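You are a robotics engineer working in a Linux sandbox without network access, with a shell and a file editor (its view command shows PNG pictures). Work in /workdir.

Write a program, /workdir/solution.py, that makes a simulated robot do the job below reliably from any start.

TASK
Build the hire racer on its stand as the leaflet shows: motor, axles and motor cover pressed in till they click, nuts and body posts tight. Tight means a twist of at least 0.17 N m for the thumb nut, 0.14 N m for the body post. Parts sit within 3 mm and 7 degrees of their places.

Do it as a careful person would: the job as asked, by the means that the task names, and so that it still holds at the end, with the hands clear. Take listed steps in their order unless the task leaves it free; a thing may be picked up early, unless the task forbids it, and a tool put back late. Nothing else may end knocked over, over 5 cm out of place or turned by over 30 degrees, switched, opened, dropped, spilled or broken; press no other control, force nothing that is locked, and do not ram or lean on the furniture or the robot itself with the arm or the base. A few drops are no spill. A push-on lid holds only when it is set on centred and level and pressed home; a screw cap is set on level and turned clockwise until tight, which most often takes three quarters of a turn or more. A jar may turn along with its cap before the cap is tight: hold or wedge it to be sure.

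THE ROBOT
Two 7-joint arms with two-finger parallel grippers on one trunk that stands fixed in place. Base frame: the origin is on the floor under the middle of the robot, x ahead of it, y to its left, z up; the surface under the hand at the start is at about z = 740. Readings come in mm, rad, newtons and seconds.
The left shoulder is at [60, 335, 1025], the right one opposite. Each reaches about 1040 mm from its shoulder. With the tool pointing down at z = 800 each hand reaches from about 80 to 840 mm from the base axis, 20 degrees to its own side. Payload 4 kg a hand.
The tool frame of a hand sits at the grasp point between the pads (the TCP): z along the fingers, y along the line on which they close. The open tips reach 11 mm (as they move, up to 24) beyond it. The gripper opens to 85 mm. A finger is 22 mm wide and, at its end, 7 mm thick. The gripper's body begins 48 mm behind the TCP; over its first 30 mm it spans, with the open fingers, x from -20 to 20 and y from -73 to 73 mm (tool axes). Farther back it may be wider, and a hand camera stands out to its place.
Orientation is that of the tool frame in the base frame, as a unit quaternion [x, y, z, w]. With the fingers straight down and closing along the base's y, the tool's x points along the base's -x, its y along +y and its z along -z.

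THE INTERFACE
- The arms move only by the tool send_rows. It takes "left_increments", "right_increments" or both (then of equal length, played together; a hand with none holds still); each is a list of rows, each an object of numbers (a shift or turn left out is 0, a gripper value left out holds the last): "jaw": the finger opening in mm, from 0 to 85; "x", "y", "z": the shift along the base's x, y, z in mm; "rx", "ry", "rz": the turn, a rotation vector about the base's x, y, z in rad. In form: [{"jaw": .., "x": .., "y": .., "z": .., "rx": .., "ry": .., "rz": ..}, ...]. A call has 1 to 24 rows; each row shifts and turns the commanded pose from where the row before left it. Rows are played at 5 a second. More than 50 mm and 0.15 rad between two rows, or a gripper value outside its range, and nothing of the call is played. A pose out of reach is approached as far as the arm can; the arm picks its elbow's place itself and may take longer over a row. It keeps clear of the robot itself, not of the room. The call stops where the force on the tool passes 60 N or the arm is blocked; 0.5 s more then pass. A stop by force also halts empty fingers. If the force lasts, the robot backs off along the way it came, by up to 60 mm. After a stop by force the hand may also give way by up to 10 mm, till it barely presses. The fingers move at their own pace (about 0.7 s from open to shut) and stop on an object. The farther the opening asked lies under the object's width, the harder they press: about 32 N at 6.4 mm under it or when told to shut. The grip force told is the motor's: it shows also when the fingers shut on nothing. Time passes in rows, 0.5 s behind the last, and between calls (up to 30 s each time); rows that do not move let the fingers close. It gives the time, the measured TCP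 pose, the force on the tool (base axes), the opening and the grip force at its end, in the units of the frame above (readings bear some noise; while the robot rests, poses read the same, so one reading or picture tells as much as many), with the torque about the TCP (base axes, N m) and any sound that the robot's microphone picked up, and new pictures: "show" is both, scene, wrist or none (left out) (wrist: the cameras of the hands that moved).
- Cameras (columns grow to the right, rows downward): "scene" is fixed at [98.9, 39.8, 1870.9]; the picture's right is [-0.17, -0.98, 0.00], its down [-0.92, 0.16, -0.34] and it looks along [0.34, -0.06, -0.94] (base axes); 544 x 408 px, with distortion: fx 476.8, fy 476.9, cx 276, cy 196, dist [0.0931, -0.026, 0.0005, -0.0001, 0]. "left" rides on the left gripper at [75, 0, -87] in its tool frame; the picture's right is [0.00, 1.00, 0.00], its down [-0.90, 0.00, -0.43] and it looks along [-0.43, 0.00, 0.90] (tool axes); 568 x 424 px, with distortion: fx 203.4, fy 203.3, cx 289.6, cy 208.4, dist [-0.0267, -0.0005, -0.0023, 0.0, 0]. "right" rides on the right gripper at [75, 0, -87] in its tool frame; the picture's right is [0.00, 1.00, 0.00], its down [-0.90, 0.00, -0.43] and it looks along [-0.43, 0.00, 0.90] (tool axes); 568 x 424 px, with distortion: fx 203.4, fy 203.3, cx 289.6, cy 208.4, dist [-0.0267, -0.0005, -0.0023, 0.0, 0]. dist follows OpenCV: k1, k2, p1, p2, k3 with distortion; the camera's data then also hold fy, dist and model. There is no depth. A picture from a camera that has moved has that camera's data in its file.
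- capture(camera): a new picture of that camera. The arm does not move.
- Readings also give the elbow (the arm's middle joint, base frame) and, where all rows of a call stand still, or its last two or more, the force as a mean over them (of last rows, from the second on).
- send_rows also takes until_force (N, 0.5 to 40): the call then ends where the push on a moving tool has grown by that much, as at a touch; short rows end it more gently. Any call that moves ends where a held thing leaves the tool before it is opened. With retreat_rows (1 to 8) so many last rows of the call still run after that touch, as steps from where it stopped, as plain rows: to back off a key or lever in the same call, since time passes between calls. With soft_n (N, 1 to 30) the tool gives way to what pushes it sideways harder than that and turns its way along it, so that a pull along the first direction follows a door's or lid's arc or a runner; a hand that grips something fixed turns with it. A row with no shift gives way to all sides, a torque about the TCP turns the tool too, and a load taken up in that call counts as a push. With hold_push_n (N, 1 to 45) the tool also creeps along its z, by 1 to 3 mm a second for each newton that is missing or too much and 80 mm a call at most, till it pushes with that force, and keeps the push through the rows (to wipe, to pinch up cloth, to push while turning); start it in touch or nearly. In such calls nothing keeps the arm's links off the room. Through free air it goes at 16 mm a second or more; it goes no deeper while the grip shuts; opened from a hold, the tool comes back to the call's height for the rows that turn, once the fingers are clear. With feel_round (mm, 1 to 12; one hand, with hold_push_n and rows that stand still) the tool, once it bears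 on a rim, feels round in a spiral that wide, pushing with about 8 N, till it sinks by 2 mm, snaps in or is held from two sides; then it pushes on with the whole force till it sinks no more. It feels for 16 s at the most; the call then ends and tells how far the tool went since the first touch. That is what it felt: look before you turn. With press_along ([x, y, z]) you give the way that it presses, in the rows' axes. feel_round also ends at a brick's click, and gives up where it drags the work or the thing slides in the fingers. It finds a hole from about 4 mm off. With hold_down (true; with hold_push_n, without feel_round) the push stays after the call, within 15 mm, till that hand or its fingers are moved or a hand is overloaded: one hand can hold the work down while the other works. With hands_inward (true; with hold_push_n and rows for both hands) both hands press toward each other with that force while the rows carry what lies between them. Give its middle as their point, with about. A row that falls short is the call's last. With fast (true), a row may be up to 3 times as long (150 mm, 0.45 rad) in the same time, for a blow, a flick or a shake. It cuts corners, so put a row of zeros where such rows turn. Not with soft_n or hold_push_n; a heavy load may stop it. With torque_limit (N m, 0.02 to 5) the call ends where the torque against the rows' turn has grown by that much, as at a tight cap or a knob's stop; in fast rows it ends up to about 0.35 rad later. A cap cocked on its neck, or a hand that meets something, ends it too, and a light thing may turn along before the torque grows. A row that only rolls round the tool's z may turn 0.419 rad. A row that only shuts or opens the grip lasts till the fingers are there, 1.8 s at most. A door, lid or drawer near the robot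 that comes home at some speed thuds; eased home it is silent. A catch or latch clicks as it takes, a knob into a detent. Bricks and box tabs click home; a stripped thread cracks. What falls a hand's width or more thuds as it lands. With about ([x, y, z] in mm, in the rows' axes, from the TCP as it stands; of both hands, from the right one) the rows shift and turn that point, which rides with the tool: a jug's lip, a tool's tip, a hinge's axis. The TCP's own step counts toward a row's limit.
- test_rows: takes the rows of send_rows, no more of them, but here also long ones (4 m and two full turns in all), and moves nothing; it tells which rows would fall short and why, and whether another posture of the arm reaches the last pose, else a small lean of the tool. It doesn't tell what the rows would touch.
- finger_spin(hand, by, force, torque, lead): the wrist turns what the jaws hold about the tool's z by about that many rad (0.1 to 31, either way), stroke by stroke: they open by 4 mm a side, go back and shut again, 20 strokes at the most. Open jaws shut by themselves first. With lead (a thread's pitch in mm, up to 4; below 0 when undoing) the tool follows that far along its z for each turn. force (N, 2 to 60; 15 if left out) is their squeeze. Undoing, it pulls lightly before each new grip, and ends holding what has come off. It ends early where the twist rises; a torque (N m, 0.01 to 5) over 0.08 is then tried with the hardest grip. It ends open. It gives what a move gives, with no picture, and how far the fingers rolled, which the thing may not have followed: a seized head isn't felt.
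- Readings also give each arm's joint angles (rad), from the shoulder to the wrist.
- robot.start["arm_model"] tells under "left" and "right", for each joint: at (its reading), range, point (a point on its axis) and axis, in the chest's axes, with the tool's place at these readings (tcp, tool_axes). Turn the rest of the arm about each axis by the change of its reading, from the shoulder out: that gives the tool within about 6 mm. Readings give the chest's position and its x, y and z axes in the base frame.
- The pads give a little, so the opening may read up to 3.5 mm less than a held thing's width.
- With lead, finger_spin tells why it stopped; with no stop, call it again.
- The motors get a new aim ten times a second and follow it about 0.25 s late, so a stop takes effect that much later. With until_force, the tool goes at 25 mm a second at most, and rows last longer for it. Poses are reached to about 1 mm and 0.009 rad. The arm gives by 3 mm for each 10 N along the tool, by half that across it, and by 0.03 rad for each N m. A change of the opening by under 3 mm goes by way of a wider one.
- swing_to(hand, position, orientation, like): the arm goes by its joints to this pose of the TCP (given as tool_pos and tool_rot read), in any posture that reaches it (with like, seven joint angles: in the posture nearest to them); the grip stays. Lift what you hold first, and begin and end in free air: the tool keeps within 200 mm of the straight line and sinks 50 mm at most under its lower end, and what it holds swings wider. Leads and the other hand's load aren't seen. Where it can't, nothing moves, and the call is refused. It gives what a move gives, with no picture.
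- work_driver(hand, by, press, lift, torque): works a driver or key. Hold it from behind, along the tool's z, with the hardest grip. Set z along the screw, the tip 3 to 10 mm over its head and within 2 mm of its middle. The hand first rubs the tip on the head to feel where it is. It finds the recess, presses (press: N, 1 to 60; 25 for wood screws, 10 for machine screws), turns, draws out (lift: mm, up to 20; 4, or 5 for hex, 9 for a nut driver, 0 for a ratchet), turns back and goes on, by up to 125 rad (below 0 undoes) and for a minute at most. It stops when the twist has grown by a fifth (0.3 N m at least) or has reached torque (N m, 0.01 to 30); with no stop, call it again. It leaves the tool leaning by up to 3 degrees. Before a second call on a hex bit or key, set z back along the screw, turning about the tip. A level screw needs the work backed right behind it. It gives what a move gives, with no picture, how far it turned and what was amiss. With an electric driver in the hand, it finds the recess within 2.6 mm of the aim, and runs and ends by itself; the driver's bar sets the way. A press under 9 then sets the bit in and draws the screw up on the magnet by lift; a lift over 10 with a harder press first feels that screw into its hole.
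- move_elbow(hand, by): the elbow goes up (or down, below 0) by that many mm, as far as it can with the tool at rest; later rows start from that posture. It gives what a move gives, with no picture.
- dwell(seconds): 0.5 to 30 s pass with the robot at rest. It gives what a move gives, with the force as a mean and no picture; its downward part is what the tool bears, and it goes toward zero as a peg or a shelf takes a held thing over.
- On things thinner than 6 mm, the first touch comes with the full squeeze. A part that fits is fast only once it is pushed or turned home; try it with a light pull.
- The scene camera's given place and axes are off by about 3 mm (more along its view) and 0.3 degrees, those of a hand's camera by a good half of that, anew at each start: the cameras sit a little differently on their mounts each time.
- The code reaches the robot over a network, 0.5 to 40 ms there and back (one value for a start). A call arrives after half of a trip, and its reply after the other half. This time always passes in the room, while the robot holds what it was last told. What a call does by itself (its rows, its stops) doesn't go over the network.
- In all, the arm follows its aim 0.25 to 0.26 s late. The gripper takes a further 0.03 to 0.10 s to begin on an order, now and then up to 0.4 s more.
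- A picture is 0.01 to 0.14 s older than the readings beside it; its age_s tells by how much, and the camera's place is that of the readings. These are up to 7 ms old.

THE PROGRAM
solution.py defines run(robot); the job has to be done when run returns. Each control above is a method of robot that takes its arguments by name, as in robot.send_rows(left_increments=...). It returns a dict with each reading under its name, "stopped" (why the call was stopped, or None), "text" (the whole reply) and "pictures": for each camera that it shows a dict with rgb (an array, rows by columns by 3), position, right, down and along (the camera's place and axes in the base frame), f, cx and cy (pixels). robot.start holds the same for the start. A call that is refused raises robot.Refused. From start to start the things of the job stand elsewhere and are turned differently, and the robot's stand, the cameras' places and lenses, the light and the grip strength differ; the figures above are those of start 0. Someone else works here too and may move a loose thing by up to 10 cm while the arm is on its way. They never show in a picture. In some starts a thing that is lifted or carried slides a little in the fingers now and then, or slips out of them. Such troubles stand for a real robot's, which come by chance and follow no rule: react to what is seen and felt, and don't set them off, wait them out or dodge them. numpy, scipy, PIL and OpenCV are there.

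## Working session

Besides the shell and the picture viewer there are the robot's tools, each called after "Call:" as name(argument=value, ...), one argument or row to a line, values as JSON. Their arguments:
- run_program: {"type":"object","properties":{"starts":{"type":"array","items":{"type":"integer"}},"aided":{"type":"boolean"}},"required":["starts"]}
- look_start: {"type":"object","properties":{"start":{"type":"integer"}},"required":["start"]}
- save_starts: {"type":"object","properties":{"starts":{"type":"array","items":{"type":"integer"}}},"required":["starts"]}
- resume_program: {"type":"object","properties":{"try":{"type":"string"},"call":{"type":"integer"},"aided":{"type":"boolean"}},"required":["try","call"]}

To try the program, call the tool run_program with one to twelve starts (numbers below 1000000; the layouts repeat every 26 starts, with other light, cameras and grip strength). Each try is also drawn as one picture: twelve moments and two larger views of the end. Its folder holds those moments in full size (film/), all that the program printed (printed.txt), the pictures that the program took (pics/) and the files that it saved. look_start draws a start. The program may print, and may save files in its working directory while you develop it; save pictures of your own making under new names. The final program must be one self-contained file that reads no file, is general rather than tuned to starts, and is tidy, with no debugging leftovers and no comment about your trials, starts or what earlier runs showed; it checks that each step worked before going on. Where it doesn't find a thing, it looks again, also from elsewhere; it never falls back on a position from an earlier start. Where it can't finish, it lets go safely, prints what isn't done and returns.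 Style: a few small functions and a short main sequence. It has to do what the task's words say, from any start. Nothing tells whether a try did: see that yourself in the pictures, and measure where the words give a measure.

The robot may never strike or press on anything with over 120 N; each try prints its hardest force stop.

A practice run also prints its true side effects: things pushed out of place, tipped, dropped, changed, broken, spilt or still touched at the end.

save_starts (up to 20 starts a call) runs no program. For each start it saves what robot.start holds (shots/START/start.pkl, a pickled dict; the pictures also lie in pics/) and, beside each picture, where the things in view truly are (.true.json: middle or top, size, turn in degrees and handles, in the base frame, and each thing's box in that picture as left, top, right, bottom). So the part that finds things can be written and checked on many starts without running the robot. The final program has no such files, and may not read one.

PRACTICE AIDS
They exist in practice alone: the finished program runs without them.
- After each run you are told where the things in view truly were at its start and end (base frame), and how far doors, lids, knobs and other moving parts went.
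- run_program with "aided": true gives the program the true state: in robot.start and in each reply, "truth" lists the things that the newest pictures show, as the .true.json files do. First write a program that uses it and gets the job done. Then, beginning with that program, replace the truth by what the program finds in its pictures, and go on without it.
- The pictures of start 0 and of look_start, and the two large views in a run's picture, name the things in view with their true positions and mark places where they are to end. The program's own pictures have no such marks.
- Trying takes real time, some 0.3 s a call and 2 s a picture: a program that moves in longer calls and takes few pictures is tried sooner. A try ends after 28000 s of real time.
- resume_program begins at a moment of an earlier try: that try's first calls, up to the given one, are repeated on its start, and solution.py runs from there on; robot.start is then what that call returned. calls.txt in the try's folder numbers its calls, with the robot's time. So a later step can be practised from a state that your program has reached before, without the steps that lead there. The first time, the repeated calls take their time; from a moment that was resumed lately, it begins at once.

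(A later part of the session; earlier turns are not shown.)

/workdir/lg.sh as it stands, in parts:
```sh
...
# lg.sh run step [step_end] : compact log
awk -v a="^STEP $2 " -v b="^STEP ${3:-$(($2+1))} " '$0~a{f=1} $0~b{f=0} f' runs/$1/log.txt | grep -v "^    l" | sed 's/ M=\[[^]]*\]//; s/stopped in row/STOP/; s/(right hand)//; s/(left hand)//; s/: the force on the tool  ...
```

```bash
cd /workdir; for s in 200 201 202 203; do echo "=== $s"; grep -E "^(STEP|SPOILT|DONE|GAVE|TROUBLE|INJECT|CRASH|END|FETCHED)|^  (seek|GRASP)" runs/025_start$s/log.txt | sed 's/the commanded.*//; s/ ([0-9.]*s)//' | cut -c1-150 | uniq | head -60; done
```

```text
=== 200
STEP 0 plan 0 battery t=92 call 58 cpu 34
TROUBLE t=120 call 64: can't spoil
GAVE UP battery can't spoil
STEP 1 plan 0 aerial t=123 call 66 cpu 35
  GRASP right tool [624.9 -318.4 827.4 -154.2 0.0] wrist 0.4 w 4.6 open 20.6 end [422.3 347.3 741.3 24.7 -24.7 -0.0]
SPOILT aerial
  seek: aerial [411.8 -452.6 776.9 -66.7 95.9 46.0] err=[4.1 12.5 -5.4] yaw 0.0 truetilt 69
STEP 2 press_in aerial t=269 call 159 cpu 70
  GRASP right tool [427.7 -402.1 780.5 70.4 58.2] wrist -1.7 w 4.6 open 20.6 end [562.8 9.9 773.0 0.0 0.0 134.9]
TROUBLE t=293 call 172: the fingers met something on their way down
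  seek: aerial [441.1 -370.2 742.4 65.5 42.1 -90.1] err=[-1.0 -1.5 0.5] yaw 0.0 truetilt 69
  GRASP right tool [430.5 -405.9 773.7 -112.5 13.3] wrist 1.4 w 4.6 open 20.6 end [562.8 9.9 773.0 0.0 0.0 -45.1]
DONE aerial
STEP 2 plan 0 servo t=393 call 242 cpu 94
  GRASP left tool [635.7 75.3 773.7 -87.0 30.0] wrist -2.0 w 20 open 36 end [400.0 341.0 760.0 90.0 0.0 0.0]
SPOILT servo
  seek: servo [400.9 329.0 760.0 -0.1 127.2 -127.2] err=[-0.1 1.0 0.0] yaw -179.9 truetilt 90
STEP 3 press_in servo t=463 call 292 cpu 114
  seek: servo [400.9 328.9 760.0 -0.3 -127.1 127.1] err=[-0.2 0.9 0.0] yaw 179.7 truetilt 90
  seek: servo [400.9 328.9 760.0 -0.2 -127.2 127.2] err=[-0.1 0.9 0.0] yaw 179.9 truetilt 90
  seek: servo [400.8 329.0 760.0 -0.1 -127.2 127.2] err=[-0.2 1.0 0.0] yaw 179.9 truetilt 90
  seek: servo [401.1 328.9 760.0 -0.6 -127.0 127.0] err=[-0.0 0.9 0.0] yaw 179.5 truetilt 90
  seek: servo [400.9 328.9 760.0 -0.2 -127.2 127.2] err=[-0.2 0.9 0.0] yaw 179.8 truetilt 90
GAVE UP servo 
STEP 3 plan 0 bumper t=800 call 459 cpu 208
TROUBLE t=811 call 466: can't spoil
GAVE UP bumper can't spoil
END t=819 call 471 cpu 209
=== 201
STEP 0 plan 3 battery t=91 call 55 cpu 32
STEP 1 press_in battery t=91 call 55 cpu 32
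  GRASP left tool [363.5 470.7 771.6 -81.3 0.0] wrist -1.3 w 47 open 63 end [469.6 0.2 773.0 -0.0 -0.0 -90.2]
TROUBLE t=123 call 64: the fingers met something on their way down
  seek: battery [420.9 479.5 740.0 -0.0 0.0 9.4] err=[-0.1 -0.5 0.1] yaw -0.6 truetilt 0
  GRASP left tool [421.0 480.0 771.6 -80.8 0.0] wrist -1.3 w 47 open 63 end [469.6 0.2 773.0 -0.0 -0.0 -90.2]
INJECT battery row 19 of way 463
TROUBLE t=194 call 109: the battery slipped from the fingers
  seek: battery [452.5 106.2 780.6 -0.1 -0.8 -62.0] err=[0.4 0.3 -0.3] yaw -0.0 truetilt 0
  seek: battery [452.3 106.3 780.6 0.2 -0.6 -62.1] err=[0.2 0.3 -0.3] yaw -0.1 truetilt 0
TROUBLE t=317 call 163: there is no way to take the battery
  seek: battery [452.3 106.4 780.6 0.2 -0.3 -62.1] err=[0.2 0.4 -0.3] yaw -0.1 truetilt 0
TROUBLE t=408 call 194: there is no way to take the battery
GAVE UP battery 
STEP 1 plan 3 motor t=493 call 220 cpu 224
STEP 2 press_in motor t=493 call 220 cpu 224
  GRASP left tool [342.6 -250.8 773.0 170.2 0.0] wrist -1.0 w 35.5 open 51.5 end [468.6 -59.8 792.0 0.0 0.0 89.8]
INJECT motor row 4 of way 229
TROUBLE t=511 call 235: the motor slipped from the fingers
  seek: motor [387.2 -184.3 757.9 0.0 0.0 82.1] err=[0.4 0.4 -0.1] yaw 0.1 truetilt 7
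  seek: motor [387.2 -184.3 757.9 -0.0 -0.0 82.0] err=[0.3 0.4 -0.1] yaw 0.0 truetilt 7
TROUBLE t=627 call 292: there is no way to take the motor
  seek: motor [387.1 -184.3 757.9 -0.0 -0.0 82.1] err=[0.3 0.5 -0.1] yaw 0.1 truetilt 7
TROUBLE t=702 call 321: there is no way to take the motor
  seek: motor [387.2 -184.2 757.9 0.0 0.0 82.1] err=[0.3 0.5 -0.1] yaw 0.1 truetilt 7
TROUBLE t=775 call 350: there is no way to take the motor
  seek: motor [387.2 -184.4 757.9 -0.0 -0.0 82.0] err=[0.3 0.3 -0.1] yaw -0.0 truetilt 7
TROUBLE t=848 call 379: there is no way to take the motor
GAVE UP motor 
STEP 2 plan 3 rear axle t=901 call 391 cpu 440
STEP 3 press_in rear axle t=901 call 391 cpu 440
  GRASP right tool [410.0 -332.7 785.2 -178.2 0.0] wrist 0.0 w 12 open 28 end [469.0 -96.8 794.0 0.0 0.0 89.8]
INJECT rear axle row 11 of way 244
TROUBLE t=924 call 407: the rear axle slipped from the fingers
  seek: rear axle [456.4 -142.0 767.7 0.0 0.0 78.4] err=[0.4 0.0 -0.3] yaw 0.4 truetilt 25
  GRASP right tool [456.4 -142.0 789.0 168.3 0.0] wrist -0.7 w 12 open 16.4 end [400.0 -300.0 767.7 0.0 0.0 89.8]
TROUBLE t=1030 call 451: the rear axle slipped from the fingers
  seek: rear axle [462.9 -136.1 767.7 -0.0 -0.0 77.4] err=[-0.1 -0.1 -0.3] yaw 0.4 truetilt 44
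  seek: rear axle [462.9 -136.1 767.7 0.0 0.0 77.4] err=[-0.1 -0.1 -0.3] yaw 0.4 truetilt 44
TROUBLE t=1153 call 499: there is no way to take the rear axle
  seek: rear axle [462.7 -136.1 767.7 -0.0 -0.0 77.5] err=[-0.3 -0.1 -0.3] yaw 0.5 truetilt 44
TROUBLE t=1242 call 524: there is no way to take the rear axle
GAVE UP rear axle 
END t=1326 call 542 cpu 745
=== 202
STEP 0 plan 1 aerial t=91 call 56 cpu 33
  GRASP right tool [594.4 -201.9 827.4 -160.4 0.1] wrist 0.1 w 4.6 open 20.6 end [350.0 506.5 741.3 33.2 13.7 -43.6]
TROUBLE t=136 call 74: the right hand finds no free way
GAVE UP aerial the right hand finds no free way
STEP 1 plan 1 thumb nut t=173 call 84 cpu 60
  GRASP left tool [419.4 -107.1 767.8 0.0 38.0] wrist 2.3 w 24 open 28.4 end [350.0 468.0 751.9 -69.3 69.3 69.3]
TROUBLE t=209 call 103: the thumb nut slipped from the fingers
GAVE UP thumb nut the thumb nut slipped from the fingers
STEP 2 plan 1 transponder t=211 call 105 cpu 68
  GRASP left tool [375.0 91.8 770.3 40.9 30.0] wrist 1.8 w 16 open 32 end [350.0 467.9 750.5 -69.3 69.3 69.3]
TROUBLE t=233 call 124: the left hand didn't get through: stopped in row 21 (left hand): the arm was blocked; 
GAVE UP transponder the left hand didn't get through: stopped in row 21 (left hand): the arm was blocked; 
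STEP 3 plan 1 body post t=247 call 133 cpu 70
  GRASP left tool [422.4 -161.0 768.8 105.0 0.0] wrist 0.4 w 19.4 open 35.4 end [330.1 475.0 746.3 31.3 31.3 86.0]
SPOILT body post
  seek: body post [338.9 477.0 749.8 5.3 89.9 -5.3] err=[-0.4 0.4 -0.2] yaw 0.0 truetilt 91
  GRASP left tool [362.6 474.2 768.6 173.2 30.0] wrist 0.6 w 19.4 open 35.4 end [375.0 375.0 740.0 0.0 0.0 -89.9]
TROUBLE t=347 call 196: the fingers met something on their way down
GAVE UP body post the fingers met something on their way down
END t=355 call 202 cpu 88
=== 203
STEP 0 plan 2 motor t=86 call 55 cpu 34
  GRASP left tool [416.0 -261.1 773.0 -157.3 0.0] wrist -1.4 w 35.5 open 51.5 end [519.0 -109.7 792.0 0.0 0.0 90.0]
SPOILT motor
  seek: motor [512.5 -117.9 826.7 8.2 4.6 60.4] err=[0.4 -0.4 0.3] yaw -2.5 truetilt 18
STEP 1 press_in motor t=176 call 102 cpu 66
  GRASP right tool [511.7 -118.3 841.4 -29.4 1.4] wrist 2.2 w 35.5 open 51.5 end [525.0 -250.0 757.9 0.0 0.0 -0.0]
  GRASP right tool [523.9 -248.1 773.0 89.8 0.0] wrist -1.8 w 35.5 open 51.5 end [519.0 -109.7 792.0 0.0 0.0 90.0]
DONE motor
STEP 1 plan 2 receiver t=310 call 195 cpu 73
  GRASP left tool [454.1 306.3 769.4 -179.6 30.0] wrist -0.1 w 34 open 50 end [355.4 130.4 752.0 -41.8 -100.8 100.8]
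SPOILT receiver
  seek: receiver [357.1 129.9 752.0 85.1 -34.6 -34.6] err=[0.7 0.5 0.0] yaw 0.7 truetilt 90
  GRASP left tool [362.1 135.5 766.7 46.6 58.0] wrist 1.7 w 34.0 open 50.0 end [350.0 125.0 755.3 166.3 -68.9 -0.0]
SPOILT receiver
  seek: receiver [350.0 126.7 755.3 -68.0 -166.7 -0.0] err=[-0.0 0.7 -0.3] yaw -6.8 truetilt 180
STEP 2 press_in receiver t=462 call 295 cpu 109
  GRASP right tool [360.8 115.7 764.1 -44.7 58.0] wrist 1.4 w 24 open 40 end [392.6 75.0 755.1 0.0 75.0 0.0]
  seek: receiver [396.9 75.5 757.0 0.6 90.0 -0.6] err=[-0.4 0.4 0.0] yaw -0.7 truetilt 90
  GRASP left tool [416.6 72.8 773.4 -179.7 31.1] wrist -0.6 w 24 open 40 end [375.0 75.0 740.0 -0.0 -0.0 -90.0]
TROUBLE t=606 call 361: the left hand didn't get through: stopped in row 18 (left hand): the arm was blocked (upper arm on something outside); 
TROUBLE t=611 call 363: the left hand didn't get through: stopped in row 1 (left hand): the arm was blocked (upper arm on something outside); 
TROUBLE t=614 call 365: the left hand didn't get through: stopped in row 1 (left hand): the arm was blocked (upper arm on something outside); 
TROUBLE t=617 call 367: the left hand didn't get through: stopped in row 1 (left hand): the arm was blocked (upper arm on something outside); 
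TROUBLE t=620 call 369: the left hand didn't get through: stopped in row 1 (left hand): the arm was blocked (upper arm on something outside); 
TROUBLE t=624 call 371: the left hand didn't get through: stopped in row 1 (left hand): the arm was blocked (upper arm on something outside); 
TROUBLE t=627 call 373: the left hand didn't get through: stopped in row 1 (left hand): the arm was blocked (upper arm on something outside); 
TROUBLE t=630 call 375: the left hand didn't get through: stopped in row 1 (left hand): the arm was blocked (upper arm on something outside); 
TROUBLE t=630 call 375: the receiver can't be fitted
GAVE UP receiver the receiver can't be fitted
TROUBLE t=633 call 377: the left hand didn't get through: stopped in row 1 (left hand): the arm was blocked (upper arm on something outside); 
STEP 2 plan 2 servo t=633 call 377 cpu 155
TROUBLE t=634 call 378: the left hand didn't get through: stopped in row 2 (left hand): the arm was blocked; 
GAVE UP servo the left hand didn't get through: stopped in row 2 (left hand): the arm was blocked; 
STEP 3 plan 2 speed controller t=636 call 380 cpu 156
TROUBLE t=637 call 381: the left hand didn't get through: stopped in row 2 (left hand): the arm was blocked; 
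GAVE UP speed controller the left hand didn't get through: stopped in row 2 (left hand): the arm was blocked; 
STEP 4 plan 2 front axle t=640 call 383 cpu 156
  GRASP left tool [356.8 -87.8 785.1 85.0 0.0] wrist 0.7 w 16 open 32 end [519.6 107.8 792.0 -0.0 -0.0 -90.0]
SPOILT front axle
  seek: front axle [501.2 77.5 789.7 -76.0 -65.8 -89.8] err=[0.2 0.5 -0.3] yaw 64.0 truetilt 93
STEP 5 press_in front axle t=710 call 427 cpu 207
  GRASP left tool [647.1 69.0 766.7 85.4 45.0] wrist 1.2 w 47 open 63 end [375.0 0.0 740.0 0.0 0.0 180.0]
  GRASP left tool [512.6 73.0 808.8 163.9 38.1] wrist -0.2 w 11.6 open 18.6 end [350.0 -200.0 826.2 45.0 0.0 0.0]
TROUBLE t=836 call 474: the left hand can't reach that far
  GRASP left tool [500.8 76.5 809.1 162.7 2.4] wrist -0.2 w 11.6 open 22.6 end [350.0 -200.0 765.6 -111.9 -27.4 -111.9]
  seek: front axle [347.2 -201.2 765.6 -111.9 -27.5 -111.9] err=[0.2 -0.2 -0.4] yaw -0.4 truetilt 96
  GRASP right tool [340.4 -188.5 779.4 -62.6 45.0] wrist 1.6 w 11.6 open 27.6 end [575.0 500.0 826.2 -35.2 35.2 -84.9]
GAVE UP front axle 
END t=1054 call 571 cpu 316
```

```bash
cd /workdir; ls; wc -l src/*; cat build.sh
```

```text
ba.py
build.sh
chassis.pkl
dev.py
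drops.py
ed.py
exp.py
exp0.py
exp1.py
exp2.py
exp3.py
exp4.py
exp5.py
exp6.py
explib.py
fitc.py
fitp.py
inhand.py
ins.sh
lg.sh
lib0.py
mont.py
noise.py
pics
pl.py
reg.py
runs
shots
show.py
solution.py
src
src_0430
start0
steps.py
t.py
t10.py
t11.py
t12.py
t13.py
t14.py
t15.py
t16.py
t17.py
t18.py
t2.py
t3.py
t4.py
t5.py
t6.py
t7.py
t8.py
t9.py
tr.sh
truth.py
v
   191 src/10_geometry.py
   176 src/20_vision.py
   138 src/25_kit.py
   201 src/30_search.py
   136 src/35_fallen.py
   159 src/40_hand.py
   209 src/50_bench.py
   369 src/60_grasp.py
   232 src/70_build.py
    88 src/90_main.py
    84 src/dbg.py
    60 src/dbg_run.py
  2043 total
#!/bin/bash
# build.sh exp.py : experiment;  build.sh dev : main with logging;  build.sh : final
cd /workdir
if [ -z "$1" ]; then cat src/[0-9]*.py > solution.py
elif [ "$1" = dev ]; then cat src/[0-9]*.py src/dbg.py src/dbg_run.py > solution.py
else cat src/[0-9]*.py src/dbg.py $1 > solution.py; fi
python3 -c "import ast;ast.parse(open('solution.py').read())" && python3 solution.py; date
```

```bash
cd /workdir; cat src/10_geometry.py src/40_hand.py
```

```text
import copy
import functools
import itertools
from collections import namedtuple

import cv2
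import numpy as np
from scipy.ndimage import gaussian_filter, maximum_filter, maximum_filter1d
from scipy.optimize import least_squares
from scipy.spatial.transform import Rotation

TABLE = 740.0
EX, EY, UP = np.eye(3)
ROUND, HALF, WHOLE = np.pi / 12, np.pi, 2 * np.pi


# ---------------------------------------------------------------- poses (4 x 4, mm)

def unit(v):
    v = np.asarray(v, float)
    return v / np.linalg.norm(v, axis=-1, keepdims=True)


def pose(position=(0, 0, 0), turn=(0, 0, 0)):
    """A pose from a position and a rotation vector or matrix."""
    out = np.eye(4)
    turn = np.asarray(turn, float)
    out[:3, :3] = turn if turn.ndim == 2 else Rotation.from_rotvec(turn).as_matrix()
    out[:3, 3] = position
    return out


def level(x, y, z, yaw=0.0):
    return pose((x, y, z), UP * yaw)


def shifted(at, by):
    return pose(by) @ at


def spun(at, angle):
    """The pose turned about the upright through its origin."""
    return pose(at[:3, 3], level(0, 0, 0, angle)[:3, :3] @ at[:3, :3])


def apply(at, points):
    return np.asarray(points, float) @ at[:3, :3].T + at[:3, 3]


def inverse(at):
    return pose(-at[:3, :3].T @ at[:3, 3], at[:3, :3].T)


def gap(a, b):
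    """The shift and the turn, in base axes, that lead from pose a to pose b."""
    return b[:3, 3] - a[:3, 3], Rotation.from_matrix(b[:3, :3] @ a[:3, :3].T).as_rotvec()


def apart(a, b):
    """How far two poses are apart in mm, with 0.01 rad taken for 1 mm."""
    shift, turn = gap(a, b)
    return max(np.linalg.norm(shift), 100 * np.linalg.norm(turn))


def towards(a, b, share):
    shift, turn = gap(a, b)
    return pose(a[:3, 3] + shift * share, pose(turn=turn * share)[:3, :3] @ a[:3, :3])


def yaw_of(at):
    return np.arctan2(at[1, 0] - at[0, 1], at[0, 0] + at[1, 1])


def wrap(angle, period=2 * np.pi):
    return (angle + period / 2) % period - period / 2


# ---------------------------------------------------------------- shapes

class Solid:
    """A convex body between two rings of corners; colour is relative to the table's."""

    def __init__(self, low, high, colour):
        self.low, self.high, self.colour = low, high, np.array(colour, float)
        n = len(low)
        i = np.arange(n)
        j = (i + 1) % n
        axis = np.cross(low[1] - low[0], low[2] - low[1])
        normals = unit(np.vstack([np.cross(low[j] - low, high - low), axis, axis]))
        on_face = np.vstack([low, low[0], high[0]])
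        corners = np.vstack([low, high])
        self.middle = corners.mean(0)
        self.radius = np.linalg.norm(corners - self.middle, axis=1).max()
        self.corners = corners
        self.normals = normals * np.sign(((on_face - self.middle) * normals).sum(1))[:, None]
        self.offsets = (self.normals * on_face).sum(1)
        self.ends = np.stack([np.vstack([low, low, high]), np.vstack([high, low[j], high[j]])], 1)
        self.faces = self.normals[np.c_[np.r_[i, i, i], np.r_[(i - 1) % n, [n] * n, [n + 1] * n]]]

    def moved(self, at):
        return Solid(apply(at, self.low), apply(at, self.high), self.colour)


def prism(outline, z0, z1, colour):
    outline = np.array(outline, float)
    return Solid(*(np.c_[outline, np.full(len(outline), z)] for z in (z0, z1)), colour)


def block(x, y, dx, dy, z0, z1, colour):
    return prism((x, y) + np.array([(-dx, -dy), (dx, -dy), (dx, dy), (-dx, dy)]) / 2, z0, z1, colour)


def rod(x, y, diameter, z0, z1, colour):
    angles = np.linspace(0, 2 * np.pi, 24 if diameter > 15 else 12, endpoint=False)
    radius = diameter / 2 * (1 + angles[1] ** 2 / 12)
    return prism((x, y) + radius * np.c_[np.cos(angles), np.sin(angles)], z0, z1, colour)


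def roller(diameter, y0, y1, colour):
    """A cylinder round the y axis."""
    return rod(0, 0, diameter, y0, y1, colour).moved(pose(turn=-EX * np.pi / 2))


class Shape:
    """A rigid set of solids, with points spread along their edges; marks are where a picture shows those points."""

    def __init__(self, solids, spacing=1.5):
        self.solids = solids
        ends = np.vstack([s.ends for s in solids])
        counts = np.maximum(1, np.round(np.linalg.norm(ends[:, 1] - ends[:, 0], axis=1) / spacing)).astype(int)
        edge = np.repeat(np.arange(len(ends)), counts)
        start, end = ends[edge, 0], ends[edge, 1]
        self.points = self.marks = start + (end - start) * np.concatenate([(np.arange(n) + 0.5) / n for n in counts])[:, None]
        self.tangents = unit(end - start)
        self.faces = np.vstack([s.faces for s in solids])[edge]
        self.corners = np.vstack([s.corners for s in solids])
        self.low, self.high = self.corners.min(0), self.corners.max(0)
        self.middle, self.radius = (self.low + self.high) / 2, np.linalg.norm(self.high - self.low) / 2
        self.normals, self.offsets = np.vstack([s.normals for s in solids]), np.concatenate([s.offsets for s in solids])
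        self.firsts = np.cumsum([0] + [len(s.offsets) for s in solids[:-1]])
        self.probes = np.vstack([self.corners, self.points[::max(1, int(4 / spacing))]])

    def distance(self, points, most):
        """About how near the nearest of the points comes (below zero: inside), up to most."""
        points = points[((points > self.low - max(most, 0)) & (points < self.high + max(most, 0))).all(1)]
        if not len(points):
            return most
        return min(most, np.maximum.reduceat(points @ self.normals.T - self.offsets, self.firsts, axis=1).min())


def clearance(bodies, scene, most=15.0):
    """The least gap between two lists of (shape, pose), up to most."""
    for (a, at_a), (b, at_b) in itertools.product(bodies, scene):
        between = inverse(at_b) @ at_a
        corners = apply(between, a.corners)
        if (corners.min(0) < b.high + max(most, 0)).all() and (corners.max(0) > b.low - max(most, 0)).all():
            most = a.distance(apply(inverse(between), b.probes), b.distance(apply(between, a.probes), most))
    return most


def lowest(bodies):
    return min(apply(at, shape.corners)[:, 2].min() for shape, at in bodies)


def moved(at, bodies):
    return [(shape, at @ place) for shape, place in bodies]


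def cast(scene, origin, rays):
    """Follow unit rays into a list of (shape, pose): distance, shaded colour and index of what each meets."""
    distance = np.full(len(rays), np.inf)
    colour = np.ones((len(rays), 3))
    met = np.full(len(rays), -1)
    for index, (shape, at) in enumerate(scene):
        start, local = apply(inverse(at), origin), rays @ at[:3, :3]
        to = shape.middle - start
        for solid in shape.solids if (to @ to - (local @ to) ** 2 < shape.radius ** 2).any() else ():
            to = solid.middle - start
            near = np.flatnonzero(to @ to - (local @ to) ** 2 < solid.radius ** 2)
            if not len(near):
                continue
            slope = local[near] @ solid.normals.T
            t = (solid.offsets - solid.normals @ start) / np.where(slope == 0, 1e-12, slope)
            entries = np.where(slope < 0, t, -np.inf)
            entry, leave = entries.max(1), np.where(slope >= 0, t, np.inf).min(1)
            hit = (entry < leave) & (entry > 0) & (entry < distance[near])
            upward = solid.normals[entries[hit].argmax(1)] @ at[2, :3]
            near = near[hit]
            distance[near], met[near] = entry[hit], index
            colour[near] = solid.colour * (0.75 + 0.25 * upward)[:, None]
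    return distance, colour, met


# ---------------------------------------------------------------- the hands

DOWN = pose(turn=np.diag([-1.0, 1.0, -1.0]))
UPPER_ARM, FOREARM, FOLDED, ARM, WRIST_LENGTH, WRIST_RANGE = 420.0, 314.0, 235.0, 728.0, 309.5, 2.8
STILL = {"z": 0.0}


class Trouble(Exception):
    """A step didn't go as planned."""


class Hand:
    """One arm with its gripper and camera. hold is what it holds; clicks counts the catches newly heard to take, less those that popped.

    Each move lands a little off its aim, by chance; mean is the pose with that averaged out over count short moves.
    """

    def __init__(self, robot, side):
        self.robot, self.side, self.mount = robot, side, MOUNT
        self.sign = 1 if side == "left" else -1
        self.shoulder = np.array([60.0, 335.0 * self.sign, 1025.0])
        self.home = self.upright((370, 480 * self.sign, 1000))
        self.hold, self.clicks, self.missed = None, 0, []
        self.read(robot.start)
        self.mean, self.count = self.at, 0

    def read(self, reply):
        self.at = pose(reply[self.side + "_tool_pos"], Rotation.from_quat(reply[self.side + "_tool_rot"]).as_matrix())
        self.width = reply[self.side + "_gripper_width"]
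        self.roll = reply[self.side + "_joint angles"][6]
        self.load = -reply.get(self.side + "_mean force", reply[self.side + "_contact_force"])[2]
        heard = " ".join(line for line in reply.get("text", "").splitlines() if line.startswith("heard"))
        self.clicks += heard.count("snap") + heard.count("click") - heard.count("pop")
        if self.hold and self.width < self.hold.width - 3:
            self.mean, self.count = self.at, 0
            raise Trouble(f"the {self.hold.thing.part.name} slipped from the fingers")
        return reply

    def send(self, rows, **options):
        """Play rows; tells why they were stopped, if they were."""
        was = self.at
        stopped = self.read(self.robot.send_rows(**{self.side + "_increments": rows}, **options))["stopped"]
        if options or apart(was, self.at) > 1.5:
            self.mean, self.count = self.at, 0
        return stopped

    def jaw(self, width):
        self.send([{"jaw": float(width)}])

    def bearing(self, at):
        x, y = at[:2, 3] - self.shoulder[:2]
        return np.arctan2(y, x)

    def wrist(self, at):
        """The last joint's angle at this pose, were the elbow straight up."""
        return wrap(np.pi - self.sign * (yaw_of(at @ DOWN) - self.bearing(at)))

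    def twisted(self):
        """Whether the forearm has turned over, as it may when the hand leans."""
        return self.at[2, 2] < -0.95 and abs(wrap(self.wrist(self.at) - self.roll)) > 1.6

    def span(self, at):
        """The way from the shoulder to the wrist."""
        return at[:3, 3] - WRIST_LENGTH * at[:3, 2] - self.shoulder

    def stretch(self, at):
        return np.linalg.norm(self.span(at))

    def reaches(self, at, spare=-3.0):
        """Whether the wrist is within the arm's range, clear of the other arm, and not where the arm has failed before."""
        span = self.span(at)
        return (FOLDED + spare < np.linalg.norm(span) < ARM - spare
                and np.hypot(span[0], span[1] + 2 * self.shoulder[1]) > 210 + 3 * spare
                and all(np.linalg.norm(span - missed) > 30 + 6 * spare for missed in self.missed))

    def strain(self, at):
        """How awkward a pose is for the arm; infinite where it can't be reached."""
        span, stretch, wrist = self.span(at), self.stretch(at), abs(self.wrist(at))
        if not self.reaches(at, 12) or wrist > WRIST_RANGE + 0.05 or at[2, 2] > -0.45:
            return np.inf
        slope = np.arccos((FOREARM ** 2 + stretch ** 2 - UPPER_ARM ** 2) / (2 * FOREARM * stretch)) - np.arcsin(span[2] / stretch)
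        bend = np.arctan2(-at[2, 2], at[:3, 2] @ unit(span * (1, 1, 0))) - slope
        return max(0, stretch - 650) / 25 + 3 * max(0, wrist - 2.2) + 15 * max(0, 0.3 - bend)

    def within_reach(self, at):
        """The pose, moved level towards the shoulder or away from it as far as it takes."""
        span = self.span(at)
        out = np.hypot(*span[:2])
        least, most = (np.sqrt(max(0, limit ** 2 - span[2] ** 2)) for limit in (FOLDED, ARM))
        return shifted(at, (np.clip(out, least, most) - out) * unit(span * (1, 1, 0)))

    def upright(self, position, wrist=0.0):
        """The pose with the fingers down and the wrist at this angle."""
        return level(*position, self.bearing(pose(position)) + self.sign * (np.pi - wrist)) @ DOWN

    def path(self, start, target, step=45.0):
        """Poses along the straight line, turning the way round that the wrist allows."""
        shift = target[:3, 3] - start[:3, 3]
        spin = wrap(yaw_of(target @ inverse(start)))
        if abs(spin) > 0.1:
            now = self.roll + wrap(self.wrist(start) - self.roll)
            wanted = self.bearing(target) - self.bearing(start) - self.sign * (self.wrist(target) - now)
            spin = wanted + wrap(spin - wanted)
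        lean = gap(start, spun(target, -spin))[1]
        count = int(np.ceil(max(np.linalg.norm(shift) / step, np.hypot(spin, np.linalg.norm(lean)) / 0.135, 0.5)))
        return [spun(pose(start[:3, 3] + shift * share, pose(turn=lean * share)[:3, :3] @ start[:3, :3]), spin * share)
                for share in np.linspace(0, 1, count + 1)]

    def go(self, target, step=45.0, jaw=None, onward=(), **options):
        """Go straight to the target, and from there through the poses of onward, one a row."""
        poses, count = [*self.path(self.mean, target, step), *onward], self.count
        rows = [dict(zip(("x", "y", "z", "rx", "ry", "rz"), map(float, np.concatenate(gap(a, b))))) for a, b in zip(poses, poses[1:])]
        if jaw is not None:
            rows[0]["jaw"] = float(jaw)
        for first in range(0, len(rows), 24):
            stopped, target = self.send(rows[first:first + 24], **options), poses[:first + 25][-1]
            if stopped or apart(self.at, target) > 20:
                break
        self.count = min(3, count + 1) if apart(poses[0], target) < 55 and apart(self.at, target) < 2.5 and not stopped else 1
        self.mean = towards(target, self.at, 1 / self.count)
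        return stopped

    def settle(self, target, within=0.6):
        for _ in range(3):
            if apart(self.mean, target) > within:
                self.go(target)

    def swing(self, target):
        """Go by the joints, to the posture with the elbow up."""
        like = [self.sign * self.bearing(target), 0.4, 0, 1.4, 0, 1.4, self.wrist(target)]
        self.read(self.robot.swing_to(hand=self.side, position=target[:3, 3].tolist(), like=list(map(float, like)),
                                      orientation=Rotation.from_matrix(target[:3, :3]).as_quat().tolist()))
        self.mean, self.count = self.at, 0

    def untwist(self):
        """Go straight up and in, and swing home from there."""
        for x in (self.at[0, 3], min(400, self.at[0, 3])):
            self.go(self.within_reach(pose((x, self.at[1, 3], 1040), self.at[:3, :3])))
        self.swing(self.home)

    def push(self, force, rows=6, **options):
        return self.send([STILL] * rows, hold_push_n=force, press_along=[0, 0, -1], **options)

    def turn(self, angle, step=0.41, sink=0.0, **options):
        """Roll clockwise as seen from above."""
        count = int(np.ceil(abs(angle) / step + 1e-6))
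        return self.send([{"rz": float(-angle / count), "z": float(-sink / count)}] * count, **options)

    def fingers(self, width=None):
        return [(gripper(round(self.width if width is None else width)), np.eye(4))]

    def look(self):
        self.send([STILL] * 2)
        picture = self.robot.capture(camera=self.side)["pictures"][self.side]
        turn = Rotation.from_matrix(np.array([picture[k] for k in ("right", "down", "along")]).T).as_matrix()
        tool = pose(self.at[:3, 3], turn @ MOUNT[:3, :3].T)
        return View(picture, tool, self.mount, moved(tool, self.fingers()))
```

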